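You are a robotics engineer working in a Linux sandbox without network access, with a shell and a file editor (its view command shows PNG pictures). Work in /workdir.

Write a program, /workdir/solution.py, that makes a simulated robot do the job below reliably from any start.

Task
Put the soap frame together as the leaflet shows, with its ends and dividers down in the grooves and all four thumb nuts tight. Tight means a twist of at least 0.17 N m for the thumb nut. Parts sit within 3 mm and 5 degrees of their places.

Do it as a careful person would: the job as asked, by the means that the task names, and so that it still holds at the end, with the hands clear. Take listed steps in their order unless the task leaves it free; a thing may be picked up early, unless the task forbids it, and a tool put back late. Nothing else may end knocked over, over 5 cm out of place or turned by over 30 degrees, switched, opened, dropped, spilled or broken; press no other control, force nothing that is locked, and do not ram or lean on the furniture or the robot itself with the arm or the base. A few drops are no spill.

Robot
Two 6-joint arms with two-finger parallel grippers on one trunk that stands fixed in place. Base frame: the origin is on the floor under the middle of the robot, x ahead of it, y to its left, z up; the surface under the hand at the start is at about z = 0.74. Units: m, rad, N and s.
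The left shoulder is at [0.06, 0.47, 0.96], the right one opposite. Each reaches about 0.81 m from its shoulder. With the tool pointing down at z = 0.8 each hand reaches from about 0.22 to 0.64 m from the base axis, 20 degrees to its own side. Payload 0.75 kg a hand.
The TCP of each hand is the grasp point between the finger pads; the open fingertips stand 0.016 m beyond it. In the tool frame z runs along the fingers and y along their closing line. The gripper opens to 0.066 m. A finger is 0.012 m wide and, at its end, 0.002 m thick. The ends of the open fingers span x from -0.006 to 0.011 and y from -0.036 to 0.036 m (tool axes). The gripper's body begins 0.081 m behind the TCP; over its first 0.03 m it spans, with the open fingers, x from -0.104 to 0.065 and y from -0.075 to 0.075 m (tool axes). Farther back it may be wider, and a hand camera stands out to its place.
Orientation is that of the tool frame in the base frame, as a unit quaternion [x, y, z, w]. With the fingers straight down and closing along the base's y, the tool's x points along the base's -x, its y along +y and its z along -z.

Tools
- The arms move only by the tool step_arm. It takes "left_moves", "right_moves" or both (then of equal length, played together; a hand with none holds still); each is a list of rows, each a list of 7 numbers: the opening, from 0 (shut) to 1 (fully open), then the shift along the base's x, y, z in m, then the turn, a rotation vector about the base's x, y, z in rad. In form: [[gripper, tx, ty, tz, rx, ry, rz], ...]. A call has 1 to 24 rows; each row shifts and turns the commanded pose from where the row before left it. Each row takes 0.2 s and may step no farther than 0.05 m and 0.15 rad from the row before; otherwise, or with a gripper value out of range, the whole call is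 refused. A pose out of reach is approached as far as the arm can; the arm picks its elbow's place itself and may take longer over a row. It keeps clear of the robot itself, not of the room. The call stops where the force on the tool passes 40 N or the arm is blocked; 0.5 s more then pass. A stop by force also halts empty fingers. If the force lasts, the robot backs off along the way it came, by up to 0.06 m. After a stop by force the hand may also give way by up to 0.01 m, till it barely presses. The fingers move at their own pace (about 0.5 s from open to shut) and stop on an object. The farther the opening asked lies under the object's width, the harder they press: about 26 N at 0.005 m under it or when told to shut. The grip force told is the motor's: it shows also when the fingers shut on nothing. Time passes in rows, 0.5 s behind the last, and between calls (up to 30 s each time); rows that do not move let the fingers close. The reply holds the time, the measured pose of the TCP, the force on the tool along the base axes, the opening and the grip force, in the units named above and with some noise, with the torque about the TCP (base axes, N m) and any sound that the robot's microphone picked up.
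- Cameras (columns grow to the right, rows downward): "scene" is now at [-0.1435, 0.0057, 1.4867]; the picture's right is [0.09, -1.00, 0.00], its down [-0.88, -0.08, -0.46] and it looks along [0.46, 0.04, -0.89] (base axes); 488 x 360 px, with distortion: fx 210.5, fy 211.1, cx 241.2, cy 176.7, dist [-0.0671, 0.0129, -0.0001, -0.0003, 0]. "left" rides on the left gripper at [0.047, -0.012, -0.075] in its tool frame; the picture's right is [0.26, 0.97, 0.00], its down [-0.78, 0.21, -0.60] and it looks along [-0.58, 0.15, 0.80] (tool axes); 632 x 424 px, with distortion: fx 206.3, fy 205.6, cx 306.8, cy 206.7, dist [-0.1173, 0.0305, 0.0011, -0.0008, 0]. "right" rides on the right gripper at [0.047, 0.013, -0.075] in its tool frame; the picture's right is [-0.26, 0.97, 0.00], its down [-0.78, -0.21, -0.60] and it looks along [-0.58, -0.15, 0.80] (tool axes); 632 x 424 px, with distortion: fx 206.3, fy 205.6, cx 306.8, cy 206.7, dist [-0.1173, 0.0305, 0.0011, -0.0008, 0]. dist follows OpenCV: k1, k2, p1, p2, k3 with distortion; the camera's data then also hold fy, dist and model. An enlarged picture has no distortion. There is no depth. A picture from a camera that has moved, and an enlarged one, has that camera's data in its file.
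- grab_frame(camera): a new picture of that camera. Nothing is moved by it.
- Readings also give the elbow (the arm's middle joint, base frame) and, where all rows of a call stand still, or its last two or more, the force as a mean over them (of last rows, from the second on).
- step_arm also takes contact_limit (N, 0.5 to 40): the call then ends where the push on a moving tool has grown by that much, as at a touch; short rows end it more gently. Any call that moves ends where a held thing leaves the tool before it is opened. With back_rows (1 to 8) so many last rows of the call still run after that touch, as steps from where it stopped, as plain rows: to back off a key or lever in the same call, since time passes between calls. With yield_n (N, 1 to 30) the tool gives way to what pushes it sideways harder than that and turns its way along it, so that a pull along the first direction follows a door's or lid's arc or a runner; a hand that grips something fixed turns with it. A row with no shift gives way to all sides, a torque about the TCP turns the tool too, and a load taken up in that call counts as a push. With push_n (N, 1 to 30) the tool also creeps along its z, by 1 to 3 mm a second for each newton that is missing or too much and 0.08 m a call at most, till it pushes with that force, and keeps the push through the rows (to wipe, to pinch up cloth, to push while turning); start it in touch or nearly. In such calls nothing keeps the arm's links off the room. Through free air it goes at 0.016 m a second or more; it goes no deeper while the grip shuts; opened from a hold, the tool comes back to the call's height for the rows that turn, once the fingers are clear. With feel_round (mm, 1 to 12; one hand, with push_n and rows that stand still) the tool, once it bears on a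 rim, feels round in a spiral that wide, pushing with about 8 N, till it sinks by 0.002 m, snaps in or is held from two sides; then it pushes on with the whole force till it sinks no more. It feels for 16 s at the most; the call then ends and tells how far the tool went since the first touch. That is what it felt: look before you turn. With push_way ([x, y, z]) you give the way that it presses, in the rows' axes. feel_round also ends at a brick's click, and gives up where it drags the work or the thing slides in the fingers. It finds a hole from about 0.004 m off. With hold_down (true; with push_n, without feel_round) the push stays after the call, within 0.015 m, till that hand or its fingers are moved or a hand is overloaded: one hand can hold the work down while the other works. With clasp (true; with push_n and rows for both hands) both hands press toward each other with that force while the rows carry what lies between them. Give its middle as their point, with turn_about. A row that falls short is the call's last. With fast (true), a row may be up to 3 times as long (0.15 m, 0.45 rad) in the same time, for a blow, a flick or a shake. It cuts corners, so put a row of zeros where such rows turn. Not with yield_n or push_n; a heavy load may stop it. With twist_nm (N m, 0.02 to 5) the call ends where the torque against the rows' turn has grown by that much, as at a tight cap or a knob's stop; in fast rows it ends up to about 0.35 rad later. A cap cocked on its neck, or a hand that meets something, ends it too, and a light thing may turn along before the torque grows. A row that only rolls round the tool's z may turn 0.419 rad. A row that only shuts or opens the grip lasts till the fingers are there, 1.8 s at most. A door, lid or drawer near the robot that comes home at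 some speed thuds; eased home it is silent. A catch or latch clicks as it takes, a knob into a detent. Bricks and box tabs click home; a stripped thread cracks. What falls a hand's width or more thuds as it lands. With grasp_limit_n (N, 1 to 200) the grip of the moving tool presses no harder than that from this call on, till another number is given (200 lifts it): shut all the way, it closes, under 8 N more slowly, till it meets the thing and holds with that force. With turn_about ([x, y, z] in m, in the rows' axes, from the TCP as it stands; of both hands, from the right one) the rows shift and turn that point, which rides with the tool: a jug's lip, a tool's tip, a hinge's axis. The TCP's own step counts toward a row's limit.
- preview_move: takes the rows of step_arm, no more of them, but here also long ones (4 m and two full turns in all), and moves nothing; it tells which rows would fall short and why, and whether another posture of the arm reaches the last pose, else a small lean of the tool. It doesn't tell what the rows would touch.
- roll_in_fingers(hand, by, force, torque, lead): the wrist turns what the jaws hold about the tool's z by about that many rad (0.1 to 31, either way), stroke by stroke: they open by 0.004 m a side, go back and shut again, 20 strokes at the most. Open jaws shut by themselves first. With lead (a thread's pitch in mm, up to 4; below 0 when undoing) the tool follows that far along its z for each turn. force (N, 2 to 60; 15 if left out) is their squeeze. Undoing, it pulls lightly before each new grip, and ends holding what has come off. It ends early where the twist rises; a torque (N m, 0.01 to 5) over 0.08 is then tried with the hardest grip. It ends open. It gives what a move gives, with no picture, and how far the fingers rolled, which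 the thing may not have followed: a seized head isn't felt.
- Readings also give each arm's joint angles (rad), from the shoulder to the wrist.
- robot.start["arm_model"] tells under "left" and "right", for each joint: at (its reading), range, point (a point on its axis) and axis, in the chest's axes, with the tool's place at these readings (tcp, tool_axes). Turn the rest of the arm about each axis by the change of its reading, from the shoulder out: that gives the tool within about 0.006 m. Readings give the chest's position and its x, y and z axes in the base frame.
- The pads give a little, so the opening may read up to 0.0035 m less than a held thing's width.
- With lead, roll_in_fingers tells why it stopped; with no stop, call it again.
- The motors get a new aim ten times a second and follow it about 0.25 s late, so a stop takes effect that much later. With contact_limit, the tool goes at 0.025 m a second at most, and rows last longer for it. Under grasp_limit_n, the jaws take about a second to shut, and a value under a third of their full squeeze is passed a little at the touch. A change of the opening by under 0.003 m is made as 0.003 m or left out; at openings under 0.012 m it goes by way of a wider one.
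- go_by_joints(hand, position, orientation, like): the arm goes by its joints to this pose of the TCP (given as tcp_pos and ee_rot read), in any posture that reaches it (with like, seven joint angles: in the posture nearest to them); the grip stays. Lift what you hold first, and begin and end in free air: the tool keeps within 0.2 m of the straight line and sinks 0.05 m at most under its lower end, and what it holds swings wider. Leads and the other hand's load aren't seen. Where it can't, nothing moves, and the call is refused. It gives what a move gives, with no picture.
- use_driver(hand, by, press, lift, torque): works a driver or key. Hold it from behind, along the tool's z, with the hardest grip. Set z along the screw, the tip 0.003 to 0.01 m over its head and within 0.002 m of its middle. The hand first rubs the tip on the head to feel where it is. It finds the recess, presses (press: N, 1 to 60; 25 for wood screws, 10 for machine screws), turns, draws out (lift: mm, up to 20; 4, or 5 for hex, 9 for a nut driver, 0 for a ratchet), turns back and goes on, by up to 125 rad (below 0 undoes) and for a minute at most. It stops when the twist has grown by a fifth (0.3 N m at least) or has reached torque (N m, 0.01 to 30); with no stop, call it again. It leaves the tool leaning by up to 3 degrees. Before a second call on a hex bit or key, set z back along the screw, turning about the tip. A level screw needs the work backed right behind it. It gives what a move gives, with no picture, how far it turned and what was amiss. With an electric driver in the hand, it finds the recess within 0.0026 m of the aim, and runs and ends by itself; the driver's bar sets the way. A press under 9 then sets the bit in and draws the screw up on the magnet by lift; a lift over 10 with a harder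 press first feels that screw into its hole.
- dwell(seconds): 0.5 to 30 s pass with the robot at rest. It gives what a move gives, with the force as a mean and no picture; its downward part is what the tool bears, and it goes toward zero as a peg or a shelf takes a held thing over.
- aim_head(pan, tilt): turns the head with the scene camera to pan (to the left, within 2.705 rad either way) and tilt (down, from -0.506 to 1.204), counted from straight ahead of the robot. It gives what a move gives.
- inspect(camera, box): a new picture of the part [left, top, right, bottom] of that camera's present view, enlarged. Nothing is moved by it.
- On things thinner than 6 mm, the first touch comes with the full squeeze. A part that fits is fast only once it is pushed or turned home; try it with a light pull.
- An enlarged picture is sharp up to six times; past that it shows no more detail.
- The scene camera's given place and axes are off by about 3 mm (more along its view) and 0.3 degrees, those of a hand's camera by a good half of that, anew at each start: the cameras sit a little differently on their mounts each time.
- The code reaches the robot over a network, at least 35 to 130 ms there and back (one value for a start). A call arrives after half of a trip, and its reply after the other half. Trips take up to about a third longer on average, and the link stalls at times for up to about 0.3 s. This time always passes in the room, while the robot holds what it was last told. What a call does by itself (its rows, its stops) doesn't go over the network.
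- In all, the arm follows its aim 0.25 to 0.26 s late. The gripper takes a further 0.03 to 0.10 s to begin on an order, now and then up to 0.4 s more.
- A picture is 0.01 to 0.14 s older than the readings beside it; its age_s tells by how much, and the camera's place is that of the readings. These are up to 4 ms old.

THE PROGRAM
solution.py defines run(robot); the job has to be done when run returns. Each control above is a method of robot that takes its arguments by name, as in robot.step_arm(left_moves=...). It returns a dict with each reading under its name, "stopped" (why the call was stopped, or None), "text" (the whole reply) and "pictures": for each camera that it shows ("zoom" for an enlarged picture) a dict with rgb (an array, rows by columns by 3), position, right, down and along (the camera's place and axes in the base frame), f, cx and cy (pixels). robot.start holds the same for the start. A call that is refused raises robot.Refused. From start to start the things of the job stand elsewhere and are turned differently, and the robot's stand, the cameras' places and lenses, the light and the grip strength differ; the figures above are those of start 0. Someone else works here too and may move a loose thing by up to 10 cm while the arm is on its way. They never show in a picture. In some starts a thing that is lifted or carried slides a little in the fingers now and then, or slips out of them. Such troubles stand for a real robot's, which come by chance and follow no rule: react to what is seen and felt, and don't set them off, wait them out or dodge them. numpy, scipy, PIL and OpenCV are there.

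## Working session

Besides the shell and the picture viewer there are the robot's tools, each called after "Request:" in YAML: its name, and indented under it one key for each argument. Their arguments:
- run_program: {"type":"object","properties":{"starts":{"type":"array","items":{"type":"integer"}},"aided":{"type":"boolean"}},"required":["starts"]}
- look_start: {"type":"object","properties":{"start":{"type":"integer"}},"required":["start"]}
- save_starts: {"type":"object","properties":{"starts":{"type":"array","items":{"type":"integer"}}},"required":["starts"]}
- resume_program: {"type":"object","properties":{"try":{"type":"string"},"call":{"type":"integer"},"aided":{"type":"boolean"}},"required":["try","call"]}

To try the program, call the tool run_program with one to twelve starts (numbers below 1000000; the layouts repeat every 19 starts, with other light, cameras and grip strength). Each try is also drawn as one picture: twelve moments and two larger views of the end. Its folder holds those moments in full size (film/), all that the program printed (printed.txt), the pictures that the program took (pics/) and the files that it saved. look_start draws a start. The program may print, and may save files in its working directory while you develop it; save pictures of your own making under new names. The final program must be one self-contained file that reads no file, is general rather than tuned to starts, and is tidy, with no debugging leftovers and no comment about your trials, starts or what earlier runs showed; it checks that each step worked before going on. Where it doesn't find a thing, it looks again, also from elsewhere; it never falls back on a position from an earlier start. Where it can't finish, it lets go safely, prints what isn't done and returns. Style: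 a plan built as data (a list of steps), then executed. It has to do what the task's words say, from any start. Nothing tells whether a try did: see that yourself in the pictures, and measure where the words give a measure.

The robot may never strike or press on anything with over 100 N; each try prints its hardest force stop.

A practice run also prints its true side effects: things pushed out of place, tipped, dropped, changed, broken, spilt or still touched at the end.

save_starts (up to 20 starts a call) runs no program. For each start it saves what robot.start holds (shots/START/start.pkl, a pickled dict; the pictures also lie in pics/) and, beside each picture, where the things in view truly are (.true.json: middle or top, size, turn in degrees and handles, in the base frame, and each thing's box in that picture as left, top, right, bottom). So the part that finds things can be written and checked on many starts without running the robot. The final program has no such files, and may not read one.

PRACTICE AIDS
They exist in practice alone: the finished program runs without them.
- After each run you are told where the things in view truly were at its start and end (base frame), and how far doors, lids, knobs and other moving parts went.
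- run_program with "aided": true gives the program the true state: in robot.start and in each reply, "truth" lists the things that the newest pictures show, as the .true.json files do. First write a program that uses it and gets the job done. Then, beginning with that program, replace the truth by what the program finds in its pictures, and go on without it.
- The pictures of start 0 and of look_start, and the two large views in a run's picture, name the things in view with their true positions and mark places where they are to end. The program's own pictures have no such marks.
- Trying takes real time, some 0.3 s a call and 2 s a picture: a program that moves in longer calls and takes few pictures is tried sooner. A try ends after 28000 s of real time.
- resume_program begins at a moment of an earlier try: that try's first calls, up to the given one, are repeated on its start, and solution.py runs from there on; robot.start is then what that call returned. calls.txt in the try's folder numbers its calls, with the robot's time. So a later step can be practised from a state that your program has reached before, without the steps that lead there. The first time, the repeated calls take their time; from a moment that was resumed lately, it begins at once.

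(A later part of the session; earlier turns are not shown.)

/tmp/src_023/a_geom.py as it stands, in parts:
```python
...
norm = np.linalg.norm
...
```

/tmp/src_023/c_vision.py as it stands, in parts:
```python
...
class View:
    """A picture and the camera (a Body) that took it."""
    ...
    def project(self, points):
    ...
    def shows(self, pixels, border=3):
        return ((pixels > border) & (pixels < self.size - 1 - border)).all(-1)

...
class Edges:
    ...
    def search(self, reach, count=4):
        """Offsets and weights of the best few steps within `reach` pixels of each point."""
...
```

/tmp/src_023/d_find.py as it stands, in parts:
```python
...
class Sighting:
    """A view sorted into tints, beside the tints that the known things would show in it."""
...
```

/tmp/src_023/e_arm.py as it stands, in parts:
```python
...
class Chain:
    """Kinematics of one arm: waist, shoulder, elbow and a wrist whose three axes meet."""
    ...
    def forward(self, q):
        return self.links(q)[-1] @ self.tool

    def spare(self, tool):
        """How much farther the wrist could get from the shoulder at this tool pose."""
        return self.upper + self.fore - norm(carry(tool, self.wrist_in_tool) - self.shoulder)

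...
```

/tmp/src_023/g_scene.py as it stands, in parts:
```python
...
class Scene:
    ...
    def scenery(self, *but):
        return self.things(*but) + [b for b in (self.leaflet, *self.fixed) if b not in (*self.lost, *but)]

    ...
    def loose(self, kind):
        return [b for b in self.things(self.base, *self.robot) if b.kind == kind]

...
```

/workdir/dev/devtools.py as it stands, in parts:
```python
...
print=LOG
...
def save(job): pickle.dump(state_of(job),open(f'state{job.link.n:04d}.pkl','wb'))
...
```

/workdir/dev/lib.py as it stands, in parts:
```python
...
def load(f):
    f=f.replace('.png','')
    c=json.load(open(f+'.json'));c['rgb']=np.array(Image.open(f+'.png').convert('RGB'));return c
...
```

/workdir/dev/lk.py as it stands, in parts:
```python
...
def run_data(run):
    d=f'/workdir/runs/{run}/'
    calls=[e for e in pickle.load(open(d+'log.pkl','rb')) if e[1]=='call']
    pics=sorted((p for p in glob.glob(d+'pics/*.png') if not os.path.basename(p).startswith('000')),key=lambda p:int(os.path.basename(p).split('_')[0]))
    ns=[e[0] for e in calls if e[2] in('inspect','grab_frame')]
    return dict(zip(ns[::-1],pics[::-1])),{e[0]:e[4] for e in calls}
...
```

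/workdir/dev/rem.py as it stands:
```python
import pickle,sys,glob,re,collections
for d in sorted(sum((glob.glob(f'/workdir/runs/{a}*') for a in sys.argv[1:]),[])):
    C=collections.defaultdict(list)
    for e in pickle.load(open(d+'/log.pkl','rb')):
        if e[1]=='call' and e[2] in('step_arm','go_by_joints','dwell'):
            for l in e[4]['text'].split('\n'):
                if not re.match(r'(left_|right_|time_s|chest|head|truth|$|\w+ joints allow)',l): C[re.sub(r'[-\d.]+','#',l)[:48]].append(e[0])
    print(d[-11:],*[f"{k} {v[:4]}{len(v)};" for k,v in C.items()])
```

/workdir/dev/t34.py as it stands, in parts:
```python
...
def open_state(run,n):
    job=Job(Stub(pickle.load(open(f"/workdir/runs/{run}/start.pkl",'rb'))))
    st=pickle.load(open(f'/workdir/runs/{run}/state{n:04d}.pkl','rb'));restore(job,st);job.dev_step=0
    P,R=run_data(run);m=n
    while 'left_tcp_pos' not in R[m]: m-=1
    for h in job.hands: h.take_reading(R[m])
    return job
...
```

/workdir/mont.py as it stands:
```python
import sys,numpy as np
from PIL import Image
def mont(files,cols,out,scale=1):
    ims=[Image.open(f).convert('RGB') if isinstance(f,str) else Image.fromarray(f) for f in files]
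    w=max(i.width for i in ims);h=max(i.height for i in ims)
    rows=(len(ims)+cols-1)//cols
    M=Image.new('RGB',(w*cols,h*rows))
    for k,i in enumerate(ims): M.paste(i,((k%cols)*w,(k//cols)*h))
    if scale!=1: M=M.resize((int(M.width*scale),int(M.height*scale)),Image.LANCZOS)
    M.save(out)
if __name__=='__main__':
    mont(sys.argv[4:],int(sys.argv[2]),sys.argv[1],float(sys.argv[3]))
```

```bash
cd /workdir && cat > dev/tw.py <<'EOF'
import re,glob,sys
for f in sorted(glob.glob(f'/workdir/runs/{sys.argv[1]}_start*/detail.txt')):
    o=f.split('/')[-2][9:]+':'
    for l in open(f):
        if l.startswith('==') and 'screw_down' in l: o+='\n  '
        if 'nut z' in l: o+='|'
        m=re.search(r'twist (-?[\d.]+)',l)
        if m: o+=' '+str(round(float(m.group(1))*100))
    print(o.replace('\n  ',' ##'))
EOF
python3 dev/tw.py 023
```

```text
39: ##|||||||| 18 26 21 37 ##|||||||| 23 30 ##|||||||| 34 ##|||||||| 28 33
41: ##|||||||| 17 18 17 27 35 ##|||||||| 18 27 27 33 ##|||||||| 17 13 22 23 25 28 40 ##|||||||| 21 41
42: ##||||||| 16| 18 18 17 35 ##|||||||| 23 20 14 10 8| 34 ##|||||||| 31 ##||||||| 18| 29 28 17 14 11| 24 35
43: ##|||||||| 18 10 27 32 ##||||||| 17| 17 25 33 ##|||||||| 32 ##|||||||| 30
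46: ##|||||||| 15 23 15 10 7 2|| 14 19 31 ##|||||||| 18 34 ##|||||||| 15 19 23 25 29 35 ##|||||||| 31
47: ##|||||||| 19 14 18 18 25 21 9| 22 31 ##|||||||| 25 25 26 20 15 6| 23 21 23 18 5| 22 25 20 17 1 ##|||||||| 17 26 12|| 20 17 10 9 6|| 17 18 19 12 12 10| 20 28 10| 27 14 14 ##|||||||| 24 28 24 21 20 17| 17 27 18 15 14 9
48: ##||||||| 16 19 22| 29 31 ##|||||||| 25 31 ##||||||| 23| 24 33 ##|||||||| 15 12 15 20 23 32
49: ##|||||||| 24 35 ##|||||||| 28 36 ##|||||||| 25 35 ##|||||||| 29 26 24 9| 33
52: ##||||||| 15| 24 37 ##|||||||| 24 34 ##|||||||| 18 21 24 27 24 22 10| 29 27 22 7 ##|||||||| 24 34
55: ##|||||||| 16 32 ##|||||||| 33 ##||||||| 17 1 0 -2 -1| 24 35 ##|||||||| 29 30
```

```bash
cd /workdir && cat > dev/ang.py <<'EOF'
# nut turn against the base since it took the thread, beside the twist read
import re,glob,sys,pickle,numpy as np
P=[]
for d in sorted(glob.glob(f'/workdir/runs/{sys.argv[1]}_start*')):
    R={e[0]:e[4] for e in pickle.load(open(d+'/log.pkl','rb')) if e[1]=='call'}
    def rel(n,at):
        for m in range(n,n-40,-1):
            T=R[m].get('truth') or []
            b=[t for t in T if 'base' in t['name']];N=[t for t in T if 'nut' in t['name'] and np.linalg.norm(np.array(t['centre'])-at)<0.03]
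            if b and N: return N[0]['yaw']-b[0]['yaw']
        return np.nan
    o=d.split('/')[-1][9:]+':';z=None;L=open(d+'/detail.txt').read().split('\n')
    for l in L:
        if l.startswith('=='):
            if z is not None: o+=' END%.0f ##'%((z-rel(int(l.split('call')[1].split()[0]),at)+180)%360-180)
            z=None
        if 'nut z' in l:
            at=np.array(eval(re.search(r'T(\[.*?\])',l).group(1)));first=True;top=-99
            if z is None: z=rel(int(l.split()[0]),at)
        m=re.search(r'twist (-?[\d.]+)',l)
        if m:
            a=(z-rel(int(l.split()[0]),at)+180)%360-180;t=float(m.group(1))
            if a>top: o+=f"{' |' if first else ''} {a:.0f}:{t*100:.0f}";top=a;P.append((a,t))
            first=False
    print(o)
P=np.array(P)
print([(a,round(P[abs(P[:,0]-a)<1.1,1].mean(),2)) for a in range(-2,19,2) if (abs(P[:,0]-a)<1.1).any()])
EOF
python3 dev/ang.py 023
```

```text
39: | 21:18 23:26 26:21 29:37 END29 ## | 21:23 23:30 END23 ## | 14:34 END14 ## | 9:28 12:33 END12 ##
41: | 7:17 8:27 9:35 END9 ## | 2:18 6:27 9:27 11:33 END11 ## | 3:17 5:22 7:23 9:25 12:28 14:40 END14 ## | 7:21 9:41 END9 ##
42: | -3:16 | 0:18 2:18 5:17 8:35 END8 ## | 7:23 | 13:34 END13 ## | 11:31 END11 ## | 1:18 | 12:29 13:28 | 14:24 END15 ##
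43: | 22:18 23:32 END23 ## | 0:17 | 6:17 8:25 11:33 END11 ## | 10:32 END10 ## | 7:30 END7 ##
46: | 6:15 9:23 | 17:14 18:31 END18 ## | 7:18 10:34 END10 ## | 1:15 4:19 7:23 9:25 11:29 14:35 END14 ## | 28:31 END29 ##
47: | 18:19 20:14 22:18 24:18 25:25 | 26:22 END26 ## | 6:25 8:25 9:20 | 9:23 10:18 | 10:22 11:20 END11 ## | 11:17 | 12:20 13:17 | 13:17 14:12 | 14:20 | 15:27 END15 ## | 22:24 24:28 26:24 | 26:17 27:27 END27 ##
48: | -1:16 2:19 6:22 | 10:29 12:31 END12 ## | 23:25 27:31 END27 ## | 1:23 | 5:24 7:33 END7 ## | 12:15 15:12 18:15 21:20 24:23 27:32 END27 ##
49: | 6:24 8:35 END8 ## | 11:28 13:36 END13 ## | 8:25 11:35 END11 ## | 8:29 9:26 | 14:33 END14 ##
52: | 3:15 | 7:24 9:37 END9 ## | 7:24 9:34 END9 ## | 19:18 21:21 24:24 26:27 27:10 | 28:29 29:22 END30 ## | 25:24 27:34 END27 ##
55: | 20:16 23:32 END23 ## | 9:33 END9 ## | 135:17 139:1 143:0 147:-2 151:-1 | 5:24 8:35 END9 ## | 8:29 10:30 END10 ##
[(-2, np.float64(0.16)), (0, np.float64(0.18)), (2, np.float64(0.18)), (4, np.float64(0.2)), (6, np.float64(0.23)), (8, np.float64(0.27)), (10, np.float64(0.28)), (12, np.float64(0.27)), (14, np.float64(0.26)), (16, np.float64(0.18)), (18, np.float64(0.19))]
```

```bash
cd /workdir && python3 - <<'EOF'
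import glob,pickle,numpy as np,re
for d in sorted(glob.glob('runs/02[23]_start*')):
    R=[e[4] for e in pickle.load(open(d+'/log.pkl','rb')) if e[1]=='call' and 'left_width' in e[4]]
    o=d[-2:]
    for h in('left','right'):
        F=[(r[h+'_finger_force'],r[h+'_width']*1000) for r in R if 0.019<r[h+'_width']<0.0255 and r[h+'_finger_force']>5]
        if F: o+=' %.1fN %.1f'%tuple(np.median(F,axis=0))
    print(o,end=' ; ')
print()
d='runs/023_start47'
print([l.split()[0]+':'+l.split()[4] for l in open(d+'/detail.txt') if 'twist' in l])
EOF
grep -E "^[0-9]+ (place|screw_down|find_kit|bring_within|stand_clear).*:" runs/023_start*/detail.txt | sed 's/runs.023_start//;s/.detail.txt//' | cut -c1-130
```

```text
21 20.0N 23.5 19.9N 23.2 ; 22 33.0N 23.0 33.0N 23.3 ; 26 28.0N 23.0 28.1N 23.0 ; 27 33.0N 22.9 33.1N 22.9 ; 30 28.1N 23.0 28.0N 23.4 ; 32 29.0N 23.2 29.0N 22.9 ; 33 33.1N 19.4 ; 34 25.0N 23.1 25.0N 23.1 ; 35 33.0N 23.2 33.0N 24.3 ; 37 31.0N 22.8 30.9N 23.0 ; 39 33.0N 22.9 33.0N 22.8 ; 41 31.0N 23.2 30.9N 23.0 ; 42 33.0N 23.1 33.0N 23.2 ; 43 33.0N 23.1 33.0N 23.1 ; 46 33.0N 23.0 33.0N 23.1 ; 47 21.0N 23.2 21.0N 23.2 ; 48 33.0N 23.1 32.9N 23.3 ; 49 28.0N 23.0 28.0N 23.0 ; 52 23.0N 23.1 23.0N 23.2 ; 55 32.0N 23.0 31.9N 23.2 ; 
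['675:0.19', '678:0.14', '681:0.18', '684:0.18', '687:0.25', '690:0.21', '693:0.09', '708:0.22', '711:0.31', '1015:0.25', '1018:0.25', '1021:0.26', '1024:0.20', '1027:0.15', '1030:0.06', '1046:0.23', '1049:0.21', '1052:0.23', '1055:0.18', '1058:0.05', '1071:0.22', '1074:0.25', '1077:0.20', '1080:0.17', '1083:0.01', '1258:0.17', '1261:0.26', '1264:0.12', '1313:0.20', '1316:0.17', '1319:0.10', '1322:0.09', '1325:0.06', '1370:0.17', '1373:0.18', '1376:0.19', '1379:0.12', '1382:0.12', '1385:0.10', '1400:0.20', '1403:0.28', '1406:0.10', '1420:0.27', '1423:0.14', '1426:0.14', '1634:0.24', '1637:0.28', '1640:0.24', '1643:0.21', '1646:0.20', '1649:0.17', '1663:0.17', '1666:0.27', '1669:0.18', '1672:0.15', '1675:0.14', '1678:0.09']
39:1157 place fourth nut: the nut is not seen where it was thought to be
42:931 place fourth nut: the right fingers do not get round the nut
42:954 place fourth nut: the right fingers do not get round the nut
46:553 screw_down first nut: an arm was stopped: stopped in row 6 (left hand): the held thing left the tool; the commanded pose is
47:731 place second nut: the right fingers do not get round the nut
47:754 place second nut: the right fingers do not get round the nut
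47:800 place second nut: the nut is not seen where it was thought to be
47:829 place second nut: an arm was stopped: stopped in row 4 (left hand): the held thing left the tool; the commanded pose is now
47:1282 screw_down third nut: an arm was stopped: stopped in row 1 (left hand): the held thing left the tool; the commanded pose i
47:1343 screw_down third nut: an arm was stopped: stopped in row 1 (left hand): the held thing left the tool; the commanded pose i
47:1433 place fourth nut: no nut is found that an arm can bring to its seat
49:756 place third nut: an arm was stopped: stopped in row 4 (right hand): the held thing left the tool; the commanded pose is now
55:795 place third nut: the nut is not seen where it was thought to be
```

```bash
cd /workdir && cat > dev/st.py <<'EOF'
import sys,pickle,numpy as np
from scipy.spatial.transform import Rotation as Ro
np.set_printoptions(precision=1,suppress=True,linewidth=200)
d='/workdir/runs/'+sys.argv[1];h=sys.argv[2];a,b=map(int,sys.argv[3].split('-'))
C={e[0]:e for e in pickle.load(open(d+'/log.pkl','rb')) if e[1]=='call'}
p0=None
for n in range(a,b+1):
    r=C[n][4]
    if C[n][2]!='step_arm': continue
    R=Ro.from_quat(r[h+'_ee_rot']).as_matrix();p=np.array(r[h+'_tcp_pos'])
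    T=r['truth'];N=min((t for t in T if 'nut' in t['name']),key=lambda t:np.linalg.norm(t['centre']-p));B=[t for t in T if 'base' in t['name']][0]
    if p0 is None: p0=p;n0=np.array(N['centre'])
    print(n,'q%.2f'%r[h+'_joint angles'][6],'dp',(p-p0)@R*1000,'w%.1f'%(r[h+'_width']*1000),'F',np.array(r[h+'_contact_force'])@R,'M%.2f'%r[h+'_wrist_torque'][2],'nut',((N['centre']-n0)@R*1000)[:2].round(),N['yaw'],B['yaw'])
EOF
python3 dev/st.py 023_start47 left 1362-1388; python3 dev/st.py 023_start47 left 1038-1060; python3 dev/tw.py 022 | head -1
```

```text
1363 q2.69 dp [0. 0. 0.] w46.1 F [-7.   2.8  1. ] M-0.02 nut [0. 0.] -114.0 -171.0
1364 q2.68 dp [ 0.  -0.1 -0. ] w23.4 F [-0.5  0.2 -0.4] M-0.05 nut [-0.  1.] -114.0 -171.0
1365 q2.68 dp [ 0.  -0.1 -0. ] w23.4 F [-2.1  0.7 -1.2] M-0.06 nut [-0.  1.] -114.0 -171.0
1366 q2.68 dp [ 0.1 -0.2  0.1] w23.4 F [-5.5  3.1 -7.3] M-0.02 nut [-0.  1.] -114.0 -171.0
1367 q2.44 dp [-0.6 -0.6  1.2] w23.4 F [-2.8  2.5 -4.2] M0.06 nut [-0.  1.] -114.0 -171.0
1368 q2.21 dp [-1.3 -0.9  1.9] w23.2 F [-3.3  3.3 -4.8] M0.17 nut [0. 1.] -114.0 -171.0
1371 q2.13 dp [-1.7 -1.   2. ] w23.4 F [-3.   3.3 -4. ] M0.17 nut [0. 1.] -114.0 -171.0
1374 q2.06 dp [-2.1 -1.2  2.1] w23.5 F [-1.8  1.9 -4. ] M0.19 nut [0. 1.] -114.0 -171.0
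1377 q1.98 dp [-2.1 -1.2  2.3] w23.5 F [-1.6  1.7 -6.3] M0.13 nut [0. 1.] -114.0 -171.0
1380 q1.91 dp [-2.2 -1.3  2.3] w23.4 F [-0.8  1.9 -2.9] M0.11 nut [0. 1.] -115.0 -171.0
1383 q1.83 dp [-2.3 -1.4  2.1] w23.0 F [-0.8 -1.1 -4.2] M0.09 nut [1. 1.] -115.0 -171.0
1386 q1.83 dp [-2.4 -1.4  2. ] w23.0 F [-0.1  1.1 -0.1] M-0.03 nut [1. 1.] -115.0 -171.0
1387 q1.82 dp [-2.1 -1.4  2. ] w46.1 F [0.3 0.7 1.4] M-0.06 nut [1. 1.] -115.0 -171.0
1388 q2.70 dp [-0.8 -3.1  2. ] w46.1 F [ 0.9 -0.4  1.2] M0.03 nut [-0.  1.] -115.0 -171.0
1038 q2.70 dp [0. 0. 0.] w46.2 F [12.5 -5.8  5.5] M0.01 nut [0. 0.] -49.0 -169.0
1039 q2.70 dp [0.1 0.7 0.5] w46.2 F [ 0.9  0.5 -2.9] M0.00 nut [0. 0.] -49.0 -169.0
1040 q2.69 dp [-1.1  1.4  1.6] w46.2 F [-2.9  1.3 -2. ] M0.06 nut [0. 0.] -49.0 -169.0
1041 q2.69 dp [-1.5  1.2  2.2] w23.4 F [-3.8  1.3 -2.1] M0.07 nut [0. 0.] -49.0 -169.0
1042 q2.69 dp [-1.5  1.2  2.2] w23.4 F [-3.8  2.1 -2.9] M0.04 nut [0. 0.] -49.0 -169.0
1043 q2.69 dp [-1.5  1.2  2.2] w23.4 F [-3.2  1.4 -5.5] M0.00 nut [0. 0.] -49.0 -169.0
1044 q2.47 dp [-1.5  1.2  3. ] w23.2 F [-7.2  5.6 -4.9] M0.26 nut [0. 0.] -49.0 -169.0
1047 q2.40 dp [-1.2  1.1  3. ] w23.2 F [-0.1  1.6 -6.3] M0.21 nut [0. 0.] -49.0 -169.0
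1050 q2.33 dp [-1.3  1.1  3.1] w23.4 F [-1.8  2.5 -3.9] M0.27 nut [0. 0.] -49.0 -169.0
1053 q2.26 dp [-1.3  1.1  3.1] w23.5 F [ 2.9 -2.9 -5.4] M0.19 nut [0. 0.] -49.0 -169.0
1056 q2.18 dp [-1.3  1.1  3.3] w23.5 F [ 2.9 -3.2 -4.7] M0.07 nut [0. 0.] -50.0 -169.0
1059 q2.17 dp [-1.3  1.1  3.2] w23.4 F [ 5.8 -5.9 -0.9] M0.05 nut [0. 0.] -50.0 -169.0
1060 q2.17 dp [-1.9  0.7  3.1] w46.4 F [ 4.9 -5.9 -0.1] M0.04 nut [0. 0.] -50.0 -169.0
21: ##|||||||| 17 18 8 8 15 26 30 25 25 17 20 ##|||||||| 20 20 40 ##|||||||| 30 ##||||||| 17| 16 20 12 6 15 20| 26 33
```

```bash
cd /workdir && cat dev/d.sh; dev/d.sh 023_start42 918 990 | cut -c1-170; dev/d.sh 023_start47 718 880 | cut -c1-170; dev/d.sh 023_start47 1430 1470 | cut -c1-200
```

```text
#!/bin/bash
# d.sh run from to
cat /workdir/runs/$1/detail.txt | grep -v '^bo\[' | cut -c1-200 | tr -s ' ' | sed 's/\[ /[/g' | awk -v a=$2 -v b=$3 '$1+0>=a && $1+0<=b'
919 look l derr [0.4 0.4 0.2 0.3 0.1 -0. ] sh 0.93
919 t0 pick right 4 (-1,-20)
924 look r derr [-2.3 -1. -1.1 -0.4 0.1 0.1] sh 0.95 nut:0.95
928 look r derr [-0.1 -0.1 0.4 -0.1 -0.1 -0. ] sh 0.94 nut:0.93
931 closed in [15.2 10.6 24.2 2. -2.6 0.3]
931 place fourth nut: the right fingers do not get round the nut
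942 survey lost [] leaflet [765.1 201. ] -85
942 t0 pick right 4 (-1,-20)
946 look r derr [-4.4 1.5 0.6 -0.1 -1.3 0.1] sh 0.86 nut:0.94
950 look r derr [1.3 0.1 0.5 -0.1 -0. 0.1] sh 0.92 nut:0.92
954 closed in [-9.2 -9.5 0.5 -2.7 3. -0.5]
954 place fourth nut: the right fingers do not get round the nut
965 survey lost [] leaflet [765.1 201. ] -85
965 t0 pick right 4 (-1,-30)
969 look r derr [-3.1 -1.1 3.8 -1.1 0.9 -1.7] sh 0.78 nut:0.82
973 look r derr [1.1 1.7 -2.2 -0.1 -0.7 -0.1] sh 0.82 nut:0.79
974 closed in [-0.5 -2. -1.2 -0.1 -0.3 -0. ]
979 t1074 insert right 2 (0,-30)
985 look r derr [9. -0.1 -1.3 1.8 1.2 1.5] sh 0.96
989 look r derr [0.1 0.2 0. 0. 0.2 0.3] sh 0.94
718 look l derr [0.9 0.1 0.4 0.3 0.1 0.3] sh 0.90
718 t0 pick right 14 (-0,-10)
723 look r derr [0.5 1.4 0.1 -0.2 -1.8 -0.2] sh 0.91 nut:0.90
727 look r derr [-0.9 -1.3 -0.2 0.1 -0.2 -0.3] sh 0.93 nut:0.92
731 closed in [17.2 11. 21.8 1.9 -3. 0.5]
731 place second nut: the right fingers do not get round the nut
742 survey lost [] leaflet [753.6 8.4] -97
742 t0 pick right 14 (-0,-10)
746 look r derr [-0.5 0.1 0.1 0.5 0.3 0.4] sh 0.86 nut:0.93
750 look r derr [0.7 0.3 0.1 -0. -0. -0.1] sh 0.92 nut:0.91
754 closed in [10.5 3.4 12.2 1.2 -1.9 -0.3]
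754 place second nut: the right fingers do not get round the nut
765 survey lost [] leaflet [753.6 8.4] -97
765 t0 pick right 14 (-0,-10)
769 look r derr [-0.5 1.1 -0.4 -0.8 -0.5 -0.2] sh 0.91 nut:0.91
773 look r derr [0.7 -0.2 -0.4 0.1 0. -0.3] sh 0.93 nut:0.92
774 closed in [0.5 -0.7 -2. 0.1 0.1 0.1]
780 t826 set_down right 13 (1,-10)
784 look r derr [0.6 -1.2 3. 0.3 0.9 0.2] sh 0.89
789 t837 pick left 1 (0,0)
796 look l derr [-1.2 -1.1 -2.4 0.4 -0.3 0.2] sh 0.94 nut:0.94
800 place second nut: the nut is not seen where it was thought to be
812 survey lost [] leaflet [753.6 8.4] -97
812 t0 pick left 2 (-0,-10)
817 look l derr [-0.3 -2.1 0.2 -0.2 0. -0.2] sh 0.89 nut:0.84
821 look l derr [0.5 0. 0. -0.1 0.2 -0.2] sh 0.90 nut:0.90
824 closed in [-1.6 0.2 -0.4 0.2 0.1 -0.3]
829 place second nut: an arm was stopped: stopped in row 4 (left hand): the held thing left the tool; the commanded pose is now the measured one
842 survey lost [] leaflet [753.6 8.4] -97
842 t0 pick left 2 (-0,-10)
847 look l derr [-0.4 -0.2 0. 0.2 -0. 0.1] sh 0.92 nut:0.89
851 look l derr [-0.2 -0.5 -0.7 -0.3 0. -0.2] sh 0.90 nut:0.92
852 closed in [3.8 2.4 0.4 0. 0.1 0. ]
857 t925 insert left 1 (0,-10)
861 look l derr [4.7 -0.5 4.8 0.1 -0.3 0.1] sh 0.94
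865 look l derr [-1. 0.1 -0.6 -0.1 0. -0. ] sh 0.92
868 settled in 2 [0.2 -0.3 15.8 0. 0. 0.1] sunk [-0.3 0.4 10.3 0.4 0.3 0.1]
871 look l derr [0.1 0.3 0.8 0. 0.1 0.3] sh 0.91
871 seen [-0.3 0.7 11.1 0.5 0.3 0.8]
878 look l derr [0.3 0. -0.5 0.1 -0. 0.3] sh 0.91 nut:0.83
878 left at [-0.2 0. 6.4 0. -0.5 -0. ]
1433 look l derr [0.7 0.8 -0.8 0.5 -0.1 0.5] sh 0.94
1433 place fourth nut: no nut is found that an arm can bring to its seat
1444 survey lost [] leaflet [753.6 8.4] -97
1444 t0 pick left 8 (-1,-40)
1448 look l derr [-2.9 -7.4 -4.1 -1.1 0.2 -0.5] sh 0.76 nut:0.48
1452 look l derr [0.3 -1. -1. 0. 0.1 -0.2] sh 0.83 nut:0.56
1453 closed in [1.2 3.2 -1.7 0.2 -0.2 0.2]
1458 t1507 insert left 3 (0,-40)
1464 look l derr [9.1 0.4 11.4 1.4 -1.2 1.5] sh 0.90
1468 look l derr [0.5 -0.6 -0.1 -0.2 0.1 -0.5] sh 0.90
```

```bash
cd /workdir && python3 - <<'EOF'
import pickle,numpy as np
np.set_printoptions(precision=0,suppress=True,linewidth=200)
for run,a,b in(('023_start42',924,931),('023_start47',723,731),('023_start42',950,954)):
    L=pickle.load(open(f'runs/{run}/log.pkl','rb'))
    for e in L:
        if a<=e[0]<=b:
            if e[1]=='follow': print(e[0],'goal',e[3]*1000,'way',e[4],'err',(e[5]-e[3])*1000,'learn',(e[6][:,1:3]*1000).ravel())
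            elif e[2]=='step_arm' and 'reach' in e[4]['text']: print('   ',[l for l in e[4]['text'].split('\n') if 'reach' in l])
EOF
grep -A1 -E "^(842|1444) survey" runs/023_start47/detail.txt | grep -o "nu\[[^s]*s[0-9.]*" | tr '\n' ' '
```

```text
925 goal [659. 910. 995.  11. 916.  32.] way [ 1.  1.  1. -1. -1.  1.] err [ -3.  26. -77.  -5.  27.  -3.] learn [-35. -93. -49. -93.]
929 goal [658. 923. 970.  13. 940.  30.] way [ 1. -1.  1.  1. -1.  0.] err [ -2.  12. -46.  -3.  -1.  -0.] learn [-42. -82. -71. -59.]
930 goal [658. 922. 973.  14. 937.  29.] way [ 1. -1.  1.  1. -1.  0.] err [ -2.  12. -14.  -2.  -5.  -1.] learn [-52. -72. -74. -25.]
931 goal [ 657. 1043.  873.   16.  903.   27.] way [ 1.  1. -1.  1. -1. -1.] err [ -1.   7. -86.  -1.  21.  -5.] learn [-62. -69. -77. -13.]
724 goal [ 566.  833. 1116.   -3.  983.  -73.] way [ 1. -1.  1. -1. -1.  1.] err [ -7.  26. -79.  -3.  43.  -7.] learn [-34. -87. -47. -77.]
728 goal [ 570.  863. 1054.   -8. 1045.  -74.] way [ 1.  1.  1. -1.  1.  1.] err [ -3.  41. -35.  -3.  41.  -3.] learn [-56. -76. -54. -43.]
729 goal [ 569.  873. 1033.   -5. 1068.  -74.] way [ 1. -1.  1.  1. -1.  1.] err [ -3.  25. -11.  -2.  -6.  -2.] learn [-66. -68. -88. -14.]
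730 goal [ 570.  870. 1039.   -7. 1060.  -73.] way [ 1. -1.  1.  0. -1.  1.] err [-1. -2.  6. -1. -3.  2.] learn [-88. -65. -94.  -4.]
731 goal [ 570.  963. 1003.   -8.  997.  -72.] way [ 1.  1. -1.  1. -1. -1.] err [  0.   4. -77.  -1.  10.  -9.] learn [-87. -66. -94.  -9.]
951 goal [659. 916. 975.  12. 939.  34.] way [ 0.  0.  1.  1. -1. -1.] err [ -1.  -1. -37.  -0.  63.  -4.] learn [ -3. -15.  -3. -29.]
952 goal [658. 915. 978.  17. 935.  29.] way [ 0.  0.  1.  1. -1.  0.] err [-4.  0.  4.  4. 24. -2.] learn [-3. -6. -3.  3.]
953 goal [658. 916. 982.  16. 926.  30.] way [ 1.  1.  0. -1. -1.  1.] err [-4. -1.  2.  2.  2. -1.] learn [-3. -6. -3.  1.]
954 goal [ 658. 1052.  849.   13.  922.   33.] way [ 1.  1. -1. -1.  1.  1.] err [-2. -6. -4. -5. 80.  7.] learn [-3. -6. -2.  1.]
nu[540.5 -67.4 749. ]y-140t0s0.99 nu[349.8 -24.6 749. ]y-50t0s1.00 nu[578.9  22.8 761.4]y-39t90s0.83 nu[573.6  15.1 749. ]y-128t0s0.98 
```

```bash
cd /workdir && cat > dev/ln.py <<'EOF'
import pickle,numpy as np,sys
np.set_printoptions(precision=0,suppress=True,linewidth=200)
run,h,a,b=sys.argv[1],sys.argv[2],int(sys.argv[3]),int(sys.argv[4])
f=lambda v:','.join('%.0f'%(x*1000) for x in v)
for e in pickle.load(open(f'/workdir/runs/{run}/log.pkl','rb')):
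    if a<=e[0]<=b:
        if e[1]=='follow' and e[2]==h and (abs(e[5]-e[3]).max()>0.018): print(e[0],'goal',f(e[3]),'err',f((e[5]-e[3])),'learn',f(e[6][0]),f(e[6][1]),e[7])
        elif e[1]=='call' and e[2]=='step_arm' and h+'_moves' in e[3] and ('reach' in e[4]['text'] or e[4]['stopped']): print(e[0],'   ',[l[:150] for l in e[4]['text'].split('\n') if 'reach' in l or 'stop' in l])
EOF
python3 dev/ln.py 023_start42 right 400 924; python3 dev/ln.py 023_start47 right 330 724
python3 - <<'EOF'
import pickle,numpy as np,glob
for d in sorted(glob.glob('/workdir/runs/02[23]_start*')):
    L=[e for e in pickle.load(open(d+'/log.pkl','rb')) if e[1]=='follow']
    print(d[-2:],[int(1000*max(abs(e[6]).max() for e in L if e[2]==h)) for h in('left','right')],end=' ')
EOF
```

```text
563 goal 640,689,1286,-335,1129,1402 err -14,48,-81,-13,61,84 learn -23,-20,-101,-1,132,45 -20,-26,-107,-2,139,45 True
567 goal 624,772,1263,-378,1079,1456 err -12,24,-77,-7,35,59 learn -14,-47,-68,10,98,14 -8,-60,-80,8,111,11 True
571 goal 628,778,1254,-389,1093,1477 err -2,19,-54,-2,6,24 learn -4,-53,-57,15,69,-20 -5,-81,-46,9,102,1 True
573 goal 598,851,1258,-401,993,1476 err -1,12,-22,5,25,28 learn -4,-84,-43,16,67,-39 -4,-90,1,11,102,-5 True
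575 goal 597,853,1253,-396,998,1471 err 1,1,-18,-0,40,-1 learn -3,-93,-38,13,58,-46 -4,-102,20,10,99,-29 True
580 goal 597,801,1256,-386,1037,1437 err -0,-9,-29,-3,-2,1 learn -3,-94,-36,16,59,-45 -4,-102,25,16,69,-34 False
581 goal 597,692,1158,-359,1193,1369 err -0,-38,17,3,-16,3 learn -3,-94,-36,16,59,-45 -4,-102,25,16,69,-34 True
582 goal 1041,906,740,39,1179,-65 err -0,-58,63,7,-38,-39 learn -3,-69,-33,15,68,-44 -4,-85,3,15,78,-38 True
586 goal 1040,892,834,49,1107,-90 err -1,-7,25,7,-11,-15 learn -3,-42,-67,11,94,-11 -4,-51,-25,9,110,-11 True
605 goal 1038,900,817,55,1122,-110 err -0,-4,20,4,-8,-9 learn -2,-37,-75,11,111,-4 -2,-48,-46,7,112,-2 True
615 goal 1038,896,754,47,1197,-109 err -0,-14,28,2,-12,-4 learn -2,-36,-78,4,111,0 -2,-45,-63,3,113,0 False
616 goal 1038,874,724,48,1251,-110 err -0,-37,63,2,-37,-3 learn -2,-36,-78,4,111,0 -2,-45,-63,3,113,0 True
621 goal -657,-410,2020,27,1568,-632 err 26,-15,64,-4,-13,29 learn -2,-12,-103,3,127,1 -2,-28,-83,3,139,2 True
921 goal 655,803,1077,20,948,23 err -14,52,-103,-6,52,-6 learn -23,-8,-127,5,139,-22 -21,-15,-120,5,147,-19 True
369 goal 441,998,867,407,2043,-2617 err -24,61,-115,-32,48,32 learn -27,-26,-108,-20,118,60 -25,-32,-115,-19,126,61 True
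371 goal 489,993,951,354,1943,-2589 err -5,38,-94,-7,5,4 learn -9,-56,-79,3,91,34 -6,-62,-85,6,92,37 True
373 goal 473,992,958,376,1943,-2588 err -7,6,-59,-4,-1,1 learn -7,-88,-52,9,89,32 -3,-88,-51,11,90,35 True
374 goal 471,982,974,378,1929,-2591 err -5,1,-21,5,2,4 learn -1,-93,-42,9,89,32 -2,-90,-17,13,90,35 True
376 goal 498,916,1206,384,1745,-2632 err -1,11,-20,6,-3,3 learn 0,-93,-26,9,88,33 1,-91,-6,10,89,34 True
382 goal 495,745,1179,408,1940,-2552 err 0,-31,38,-9,-33,-15 learn 1,-104,-9,6,88,33 2,-99,20,4,84,33 True
383 goal 496,663,1158,416,2009,-2520 err 0,-26,45,-10,-18,-13 learn 1,-77,-42,8,96,36 2,-91,10,12,112,46 True
384 goal 895,390,1460,307,896,-787 err -1,-7,70,45,-33,-8 learn 1,-63,-57,13,107,44 1,-77,-19,18,121,53 True
401 goal 850,258,1544,353,985,-796 err -1,-26,40,6,-8,1 learn 1,-58,-84,-21,135,49 2,-73,-53,-9,143,59 True
402 goal -602,-405,2017,2,1547,-550 err 37,-52,93,-30,-28,98 learn 2,-47,-104,-20,140,52 2,-60,-77,-13,146,56 True
448 goal 503,1000,859,447,2018,-2551 err -23,57,-119,-11,84,-8 learn -28,-23,-126,6,162,24 -25,-29,-116,7,168,23 True
450 goal 568,1052,807,423,1993,-2476 err -7,10,-83,-2,44,-14 learn -12,-50,-92,13,135,31 -5,-63,-89,16,134,28 True
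452 goal 564,1061,786,425,2009,-2478 err -3,18,-64,-1,20,-5 learn -11,-58,-82,14,101,35 1,-66,-55,16,124,41 True
453 goal 564,1070,773,428,2018,-2475 err -3,11,-31,2,1,2 learn -10,-58,-72,14,84,35 2,-66,-21,17,118,43 True
454 goal 563,1066,780,429,2011,-2475 err 1,16,-20,-0,5,3 learn -10,-67,-64,14,83,35 4,-68,6,16,118,42 True
455 goal 583,1022,990,419,1838,-2530 err -3,31,-37,6,24,7 learn -7,-79,-38,15,90,36 0,-75,3,16,108,40 True
460 goal 578,959,1012,433,1870,-2516 err -3,-12,27,1,3,-10 learn -5,-104,-16,8,76,29 2,-95,26,10,94,35 False
461 goal 575,840,994,459,2010,-2456 err -3,-47,47,-16,-26,-25 learn -5,-104,-16,8,76,29 2,-95,26,10,94,35 True
462 goal 876,374,1531,434,793,-908 err -4,-7,75,76,-37,-51 learn -3,-74,-34,15,91,41 0,-81,-1,20,107,51 True
478 goal 876,364,1610,507,751,-954 err -5,-2,19,40,-6,-19 learn -2,-68,-61,-19,122,68 2,-77,-35,-7,133,85 False
480 goal 818,225,1661,521,862,-956 err -8,-6,54,37,2,-19 learn -2,-68,-61,-19,122,68 2,-77,-35,-7,133,85 True
481 goal -601,-401,2015,6,1552,-553 err 38,-70,104,-49,-49,134 learn 5,-68,-70,-42,124,80 5,-73,-69,-25,129,94 True
525 goal 505,781,1144,20,1589,37 err -16,40,-82,-9,61,58 learn -26,-37,-99,-5,154,54 -23,-43,-102,-0,160,58 True
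529 goal 533,771,1287,-50,1432,99 err -9,26,-70,-2,28,30 learn -14,-67,-68,2,127,26 -11,-74,-72,5,126,25 True
533 goal 521,766,1290,-29,1429,81 err -4,7,-37,-3,7,13 learn -7,-90,-40,3,103,2 -3,-92,-38,6,108,-1 True
535 goal 519,785,1403,-26,1278,75 err -1,25,-39,-3,14,-5 learn -5,-96,-30,3,98,-14 -2,-93,-5,7,106,-6 True
541 goal 519,616,1316,-25,1509,63 err 0,-38,38,2,-31,-7 learn -5,-107,-21,7,90,-12 -1,-117,27,8,94,-7 True
542 goal 1310,862,841,-346,1227,-2142 err -10,-65,75,-0,-40,36 learn -4,-86,-36,7,104,-6 -2,-100,-1,7,115,-5 True
546 goal 1297,869,890,-302,1156,-2137 err -8,-24,21,4,6,-2 learn 3,-59,-70,7,138,-36 7,-66,-28,7,143,-29 True
562 goal 1290,858,857,-266,1220,-2210 err -1,-16,30,1,-8,4 learn 10,-47,-87,4,127,-27 9,-47,-33,3,139,-26 False
563 goal 1289,827,841,-260,1271,-2222 err 1,-34,50,2,-23,14 learn 10,-47,-87,4,127,-27 9,-47,-33,3,139,-26 True
568 goal -594,-430,2031,-8,1518,-534 err 43,-25,106,-2,-26,-4 learn 10,-23,-101,3,140,-37 9,-33,-63,2,153,-32 True
720 goal 564,776,1092,5,1077,-75 err -12,68,-95,0,57,-22 learn -23,-7,-121,4,162,-34 -20,-13,-105,4,170,-31 True
724 goal 566,833,1116,-3,983,-73 err -7,26,-79,-3,43,-7 learn -15,-34,-87,4,128,-19 -10,-47,-77,3,143,-12 True
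21 [15, 13] 22 [17, 15] 26 [25, 16] 27 [16, 43] 30 [15, 1029] 32 [19, 20] 33 [29, 224] 34 [24, 149] 35 [52, 119] 37 [19, 20] 39 [40, 16] 41 [33, 15] 42 [17, 146] 43 [22, 18] 46 [14, 28] 47 [32, 170] 48 [23, 14] 49 [14, 18] 52 [25, 168] 55 [25, 37] 
```

```bash
cd /workdir/dev && cat > t43.py <<'EOF'
exec(open('/workdir/dev/lib.py').read())
import re
for d in sorted(glob.glob('/workdir/runs/02[23]_start*')):
    if d[-2:]=='30': continue
    L=pickle.load(open(d+'/log.pkl','rb'));st=pickle.load(open(d+'/start.pkl','rb'))
    for i,e in enumerate(L):
        if e[1]=='call' and e[2]=='step_arm' and 'reach' in e[4]['text']:
            h=list(e[3])[0].split('_')[0];ch=Chain(st,h);f=next(x for x in L[i:] if x[1]=='follow');p=next(x for x in L[i::-1] if x[1]=='follow' and x[2]==h)
            print(d[-2:],e[0],h[0],len(e[3][h+'_moves']),e[4]['text'].split('\n')[0][:150],p[5].round(2),f[3].round(2),'spare %.0f %.0f'%(1000*ch.spare(ch.forward(p[5])),1000*ch.spare(ch.forward(f[3]))))
print(ch.limits.T)
EOF
python3 t43.py
```

```text
33 320 r 24 time_s: 363.5 [-0.63 -0.44  2.03  0.04  1.55 -0.62] [ 0.27  1.13  0.74  0.35  2.27 -2.79] spare 237 22
33 321 r 2 time_s: 364.4 [-0.63 -0.44  2.03  0.04  1.55 -0.62] [ 0.27  1.13  0.74  0.35  2.27 -2.79] spare 237 22
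33 334 r 4 time_s: 377.6 [ 0.26  0.6   1.42  0.33  2.08 -2.73] [ 0.26  0.5   1.29  0.38  2.29 -2.63] spare 109 88
34 305 r 5 time_s: 343.3 [ 0.34  0.67  1.45  0.36  2.03 -2.76] [ 0.34  0.51  1.31  0.44  2.31 -2.62] spare 115 91
35 231 r 24 time_s: 238.5 [-0.61 -0.42  2.02  0.01  1.55 -0.61] [ 1.49  0.54  2.03 -1.4   1.09  2.49] spare 234 238
35 353 r 21 time_s: 388.5 [-0.48 -0.34  1.96 -0.08  1.52 -0.58] [ 1.49  0.47  2.23 -1.49  1.09  2.65] spare 221 286
42 222 r 4 time_s: 258.3 [ 0.44  0.68  1.41  0.43  2.03 -2.67] [ 0.44  0.53  1.26  0.52  2.3  -2.51] spare 108 84
47 297 r 5 time_s: 315.2 [ 0.41  0.73  1.33  0.36  2.04 -2.68] [ 0.41  0.58  1.17  0.44  2.32 -2.54] spare 94 71
52 346 r 4 time_s: 385.7 [ 0.3   0.66  1.47  0.33  2.02 -2.87] [ 0.3   0.5   1.33  0.4   2.31 -2.74] spare 119 95
[[-3.05 -1.82  0.03 -3.05 -1.83 -3.05]
 [ 3.05  1.22  3.11  3.05  2.2   3.05]]
```

```bash
cd /workdir/dev && python3 - <<'EOF'
import pickle
for r,n in(('023_start42',222),('022_start35',231),('022_start35',353)):
    e=[e for e in pickle.load(open(f'/workdir/runs/{r}/log.pkl','rb')) if e[1]=='call' and e[0]==n][0]
    print([l for l in e[4]['text'].split('\n') if 'reach' in l],e[4]['right_joint angles'])
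print(list(e[4]))
EOF
python3 ln.py 022_start35 right 228 240;  python3 ln.py 023_start42 right 220 232; python3 rem.py 023 | cut -c1-220
```

```text
['right hand out of reach, approached as far as the arm can: row 3 (row 3: joint 5 at its end (1 is at the shoulder); short by 0.025 m and 0.0 rad)'] [0.44, 0.583, 0.0, 1.335, 0.483, 2.189, -2.576]
["right hand out of reach, approached as far as the arm can: row 23 (row 23: the arm would meet the robot's body; short by 0.004 m and 0.017 rad)"] [1.442, 0.515, 0.0, 2.037, -1.356, 1.101, 2.412]
["right hand out of reach, approached as far as the arm can: row 21 (row 21: the arm would meet the robot's body; short by 0.004 m and 0.017 rad)"] [1.419, 0.44, 0.0, 2.25, -1.407, 1.107, 2.548]
['stopped', 'text', 'time_s', 'left_tcp_pos', 'left_ee_rot', 'left_contact_force', 'left_wrist_torque', 'left_width', 'left_finger_force', 'left_joint angles', 'left_elbow', 'right_tcp_pos', 'right_ee_rot', 'right_contact_force', 'right_wrist_torque', 'right_width', 'right_finger_force', 'right_joint angles', 'right_elbow', 'right hand out of reach, approached as far as the arm can', "right joints allow a turn about the tool's z of", 'chest position', 'chest axes', 'head pan, tilt', 'truth']
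231     ["right hand out of reach, approached as far as the arm can: row 23 (row 23: the arm would meet the robot's body; short by 0.004 m and 0.017 rad)"]
231 goal 1489,536,2034,-1399,1091,2488 err -48,-22,3,43,11,-79 learn 2,1,2,0,-6,3 1,1,2,0,-5,2 True
233 goal 1441,255,1996,-1224,1186,2093 err -18,-2,-10,8,11,-46 learn 30,17,1,-32,-15,31 34,18,1,-29,-13,35 True
222     ['right hand out of reach, approached as far as the arm can: row 3 (row 3: joint 5 at its end (1 is at the shoulder); short by 0.025 m and 0.0 rad)']
222 goal 441,531,1264,523,2299,-2507 err -0,53,70,-39,-109,-67 learn -1,0,1,2,-3,0 0,0,2,2,-2,-0 True
223 goal 854,389,1228,357,1168,-787 err 2,-23,96,44,-107,-22 learn -1,-32,-31,30,27,29 -0,-28,-27,33,31,32 True
224 goal 854,419,1380,393,999,-863 err -1,33,22,34,-57,-14 learn -1,-12,-65,-4,61,44 -1,-13,-54,6,58,51 True
023_start39
023_start41
023_start42 right hand out of reach, approached as far as th [222]1;
023_start43
023_start46 stopped in row # (left hand): the held thing lef [553]1;
023_start47 right hand out of reach, approached as far as th [297]1; stopped in row # (left hand): the held thing lef [829, 1282, 1343]3;
023_start48
023_start49 stopped in row # (right hand): the held thing le [756]1;
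023_start52 right hand out of reach, approached as far as th [346]1;
023_start55
```

```bash
cd /workdir/dev && cat t32.py; for d in ../runs/023_start*; do grep -A1 -m1 "survey lost" $d/detail.txt | grep -o "t[0-9]*s[0-9.]*\|lost \[[^]]*\]" | tr '\n' ' '; echo; done
cat > t44.py <<'EOF'
import sys
A=sys.argv[1:];LIB=1
exec(open('/workdir/dev/t34.py').read())
run='023_start47';n=sorted(glob.glob(f'/workdir/runs/{run}/state*'))[1];job=open_state(run,int(n[-8:-4]));P,R=run_data(run)
V=[View(load(P[k]),job.head.camera) for k in sorted(P)[:6]];ims=[]
col=np.array([(255,0,255),(40,40,40),(200,200,200),(150,90,40),(0,200,200),(255,230,0)],'u1')
for nut in job.scene.loose('nut'):
    v=next(v for v in V if v.shows(v.project(nut.place),24));s=Sighting(v,job.scene.scenery());x,y=(v.project(nut.place)/2).astype(int)
    ims.append(np.vstack([cv2.resize(v.rgb[2*y-24:2*y+24,2*x-24:2*x+24].astype('u1'),(192,192),interpolation=0),cv2.resize(col[s.seen][y-12:y+12,x-12:x+12],(192,192),interpolation=0)]))
Image.fromarray(np.hstack(ims)).save('/tmp/m.png')
EOF
python3 t44.py
```

```text
# survey against the truth; renews the caches
import sys,os;A=sys.argv[1:];sys.argv=sys.argv[:1]
exec(open('/workdir/dev/t18.py').read())
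_f=Scene.find;M={}
def find(self,b,*a,**k): _f(self,b,*a,**k);M[b]=self.dev.share
Scene.find=find
for s in map(int,A):
    t0=time.time();w,V=survey(s);sc=Scene([]);sc.find_furniture(V);sc.find_leaflet(V[3:]);sc.update(V)
    if not sc.lost: pickle.dump([b.local for b in (sc.leaflet,*sc.kit)],open(f'/tmp/w{s}.pkl','wb'))
    T=[t for c in('scene','left','right') for t in json.load(open(f'/workdir/shots/{s}/pics/000_{c}.true.json'))['things']];o=[]
    d0=sc.base.place[:2]-[t for t in T if 'base' in t['name']][0]['centre'][:2]
    for b in sc.parts:
        if b in sc.lost: continue
        c=carry(b.pose,b.shape.middle);t=min((t for t in T if KIND.get(t['name'])==b.kind),key=lambda t:norm(t['centre']-c))
        d=norm(c-t['centre']-np.r_[d0,0])/MM;tl=np.arccos(np.clip(b.pose[2,2],-1,1))/DEG
        if b in M or d>4: o.append(f"{b.kind[0]}{M.get(b,0)*100:.0f}"+(f"[{d:.0f}mm t{tl:.0f}/{t['tilt']}]" if d>4 or tl+t['tilt']>3 else ''))
    print(s,*o,[b.kind for b in sc.lost],'%.0fs'%(time.time()-t0),flush=True)
lost [] t0s0.99 t0s1.00 t0s1.00 t0s1.00 t0s1.00 t0s1.00 t0s1.00 t90s0.97 
lost [] t0s0.99 t0s0.94 t0s0.98 t0s1.00 t0s0.97 t0s1.00 t0s1.00 t51s0.97 
lost [] t0s1.00 t0s0.95 t0s1.00 t0s0.94 t0s1.00 t0s1.00 t0s1.00 t0s0.99 
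lost [] t0s1.00 t0s0.99 t0s1.00 t0s0.97 t0s0.98 t3s0.99 t0s1.00 t51s0.89 
lost [] t0s1.00 t0s1.00 t0s1.00 t0s0.99 t0s0.98 t0s1.00 t0s0.99 t0s1.00 
lost [] t0s0.99 t0s1.00 t0s1.00 t0s1.00 t0s1.00 t0s0.97 t0s1.00 t90s0.94 
lost [] t0s0.98 t0s0.92 t0s1.00 t0s1.00 t0s1.00 t0s0.99 t0s1.00 t47s0.92 
lost [] t0s1.00 t0s0.99 t0s0.94 t0s0.97 t0s1.00 t0s1.00 t0s1.00 t0s1.00 
lost [] t0s1.00 t0s0.99 t0s1.00 t0s1.00 t0s0.99 t0s0.94 t0s0.98 t0s1.00 
lost [] t0s0.99 t0s0.90 t0s0.97 t0s1.00 t0s1.00 t0s0.92 t0s0.91 t0s0.95 
```

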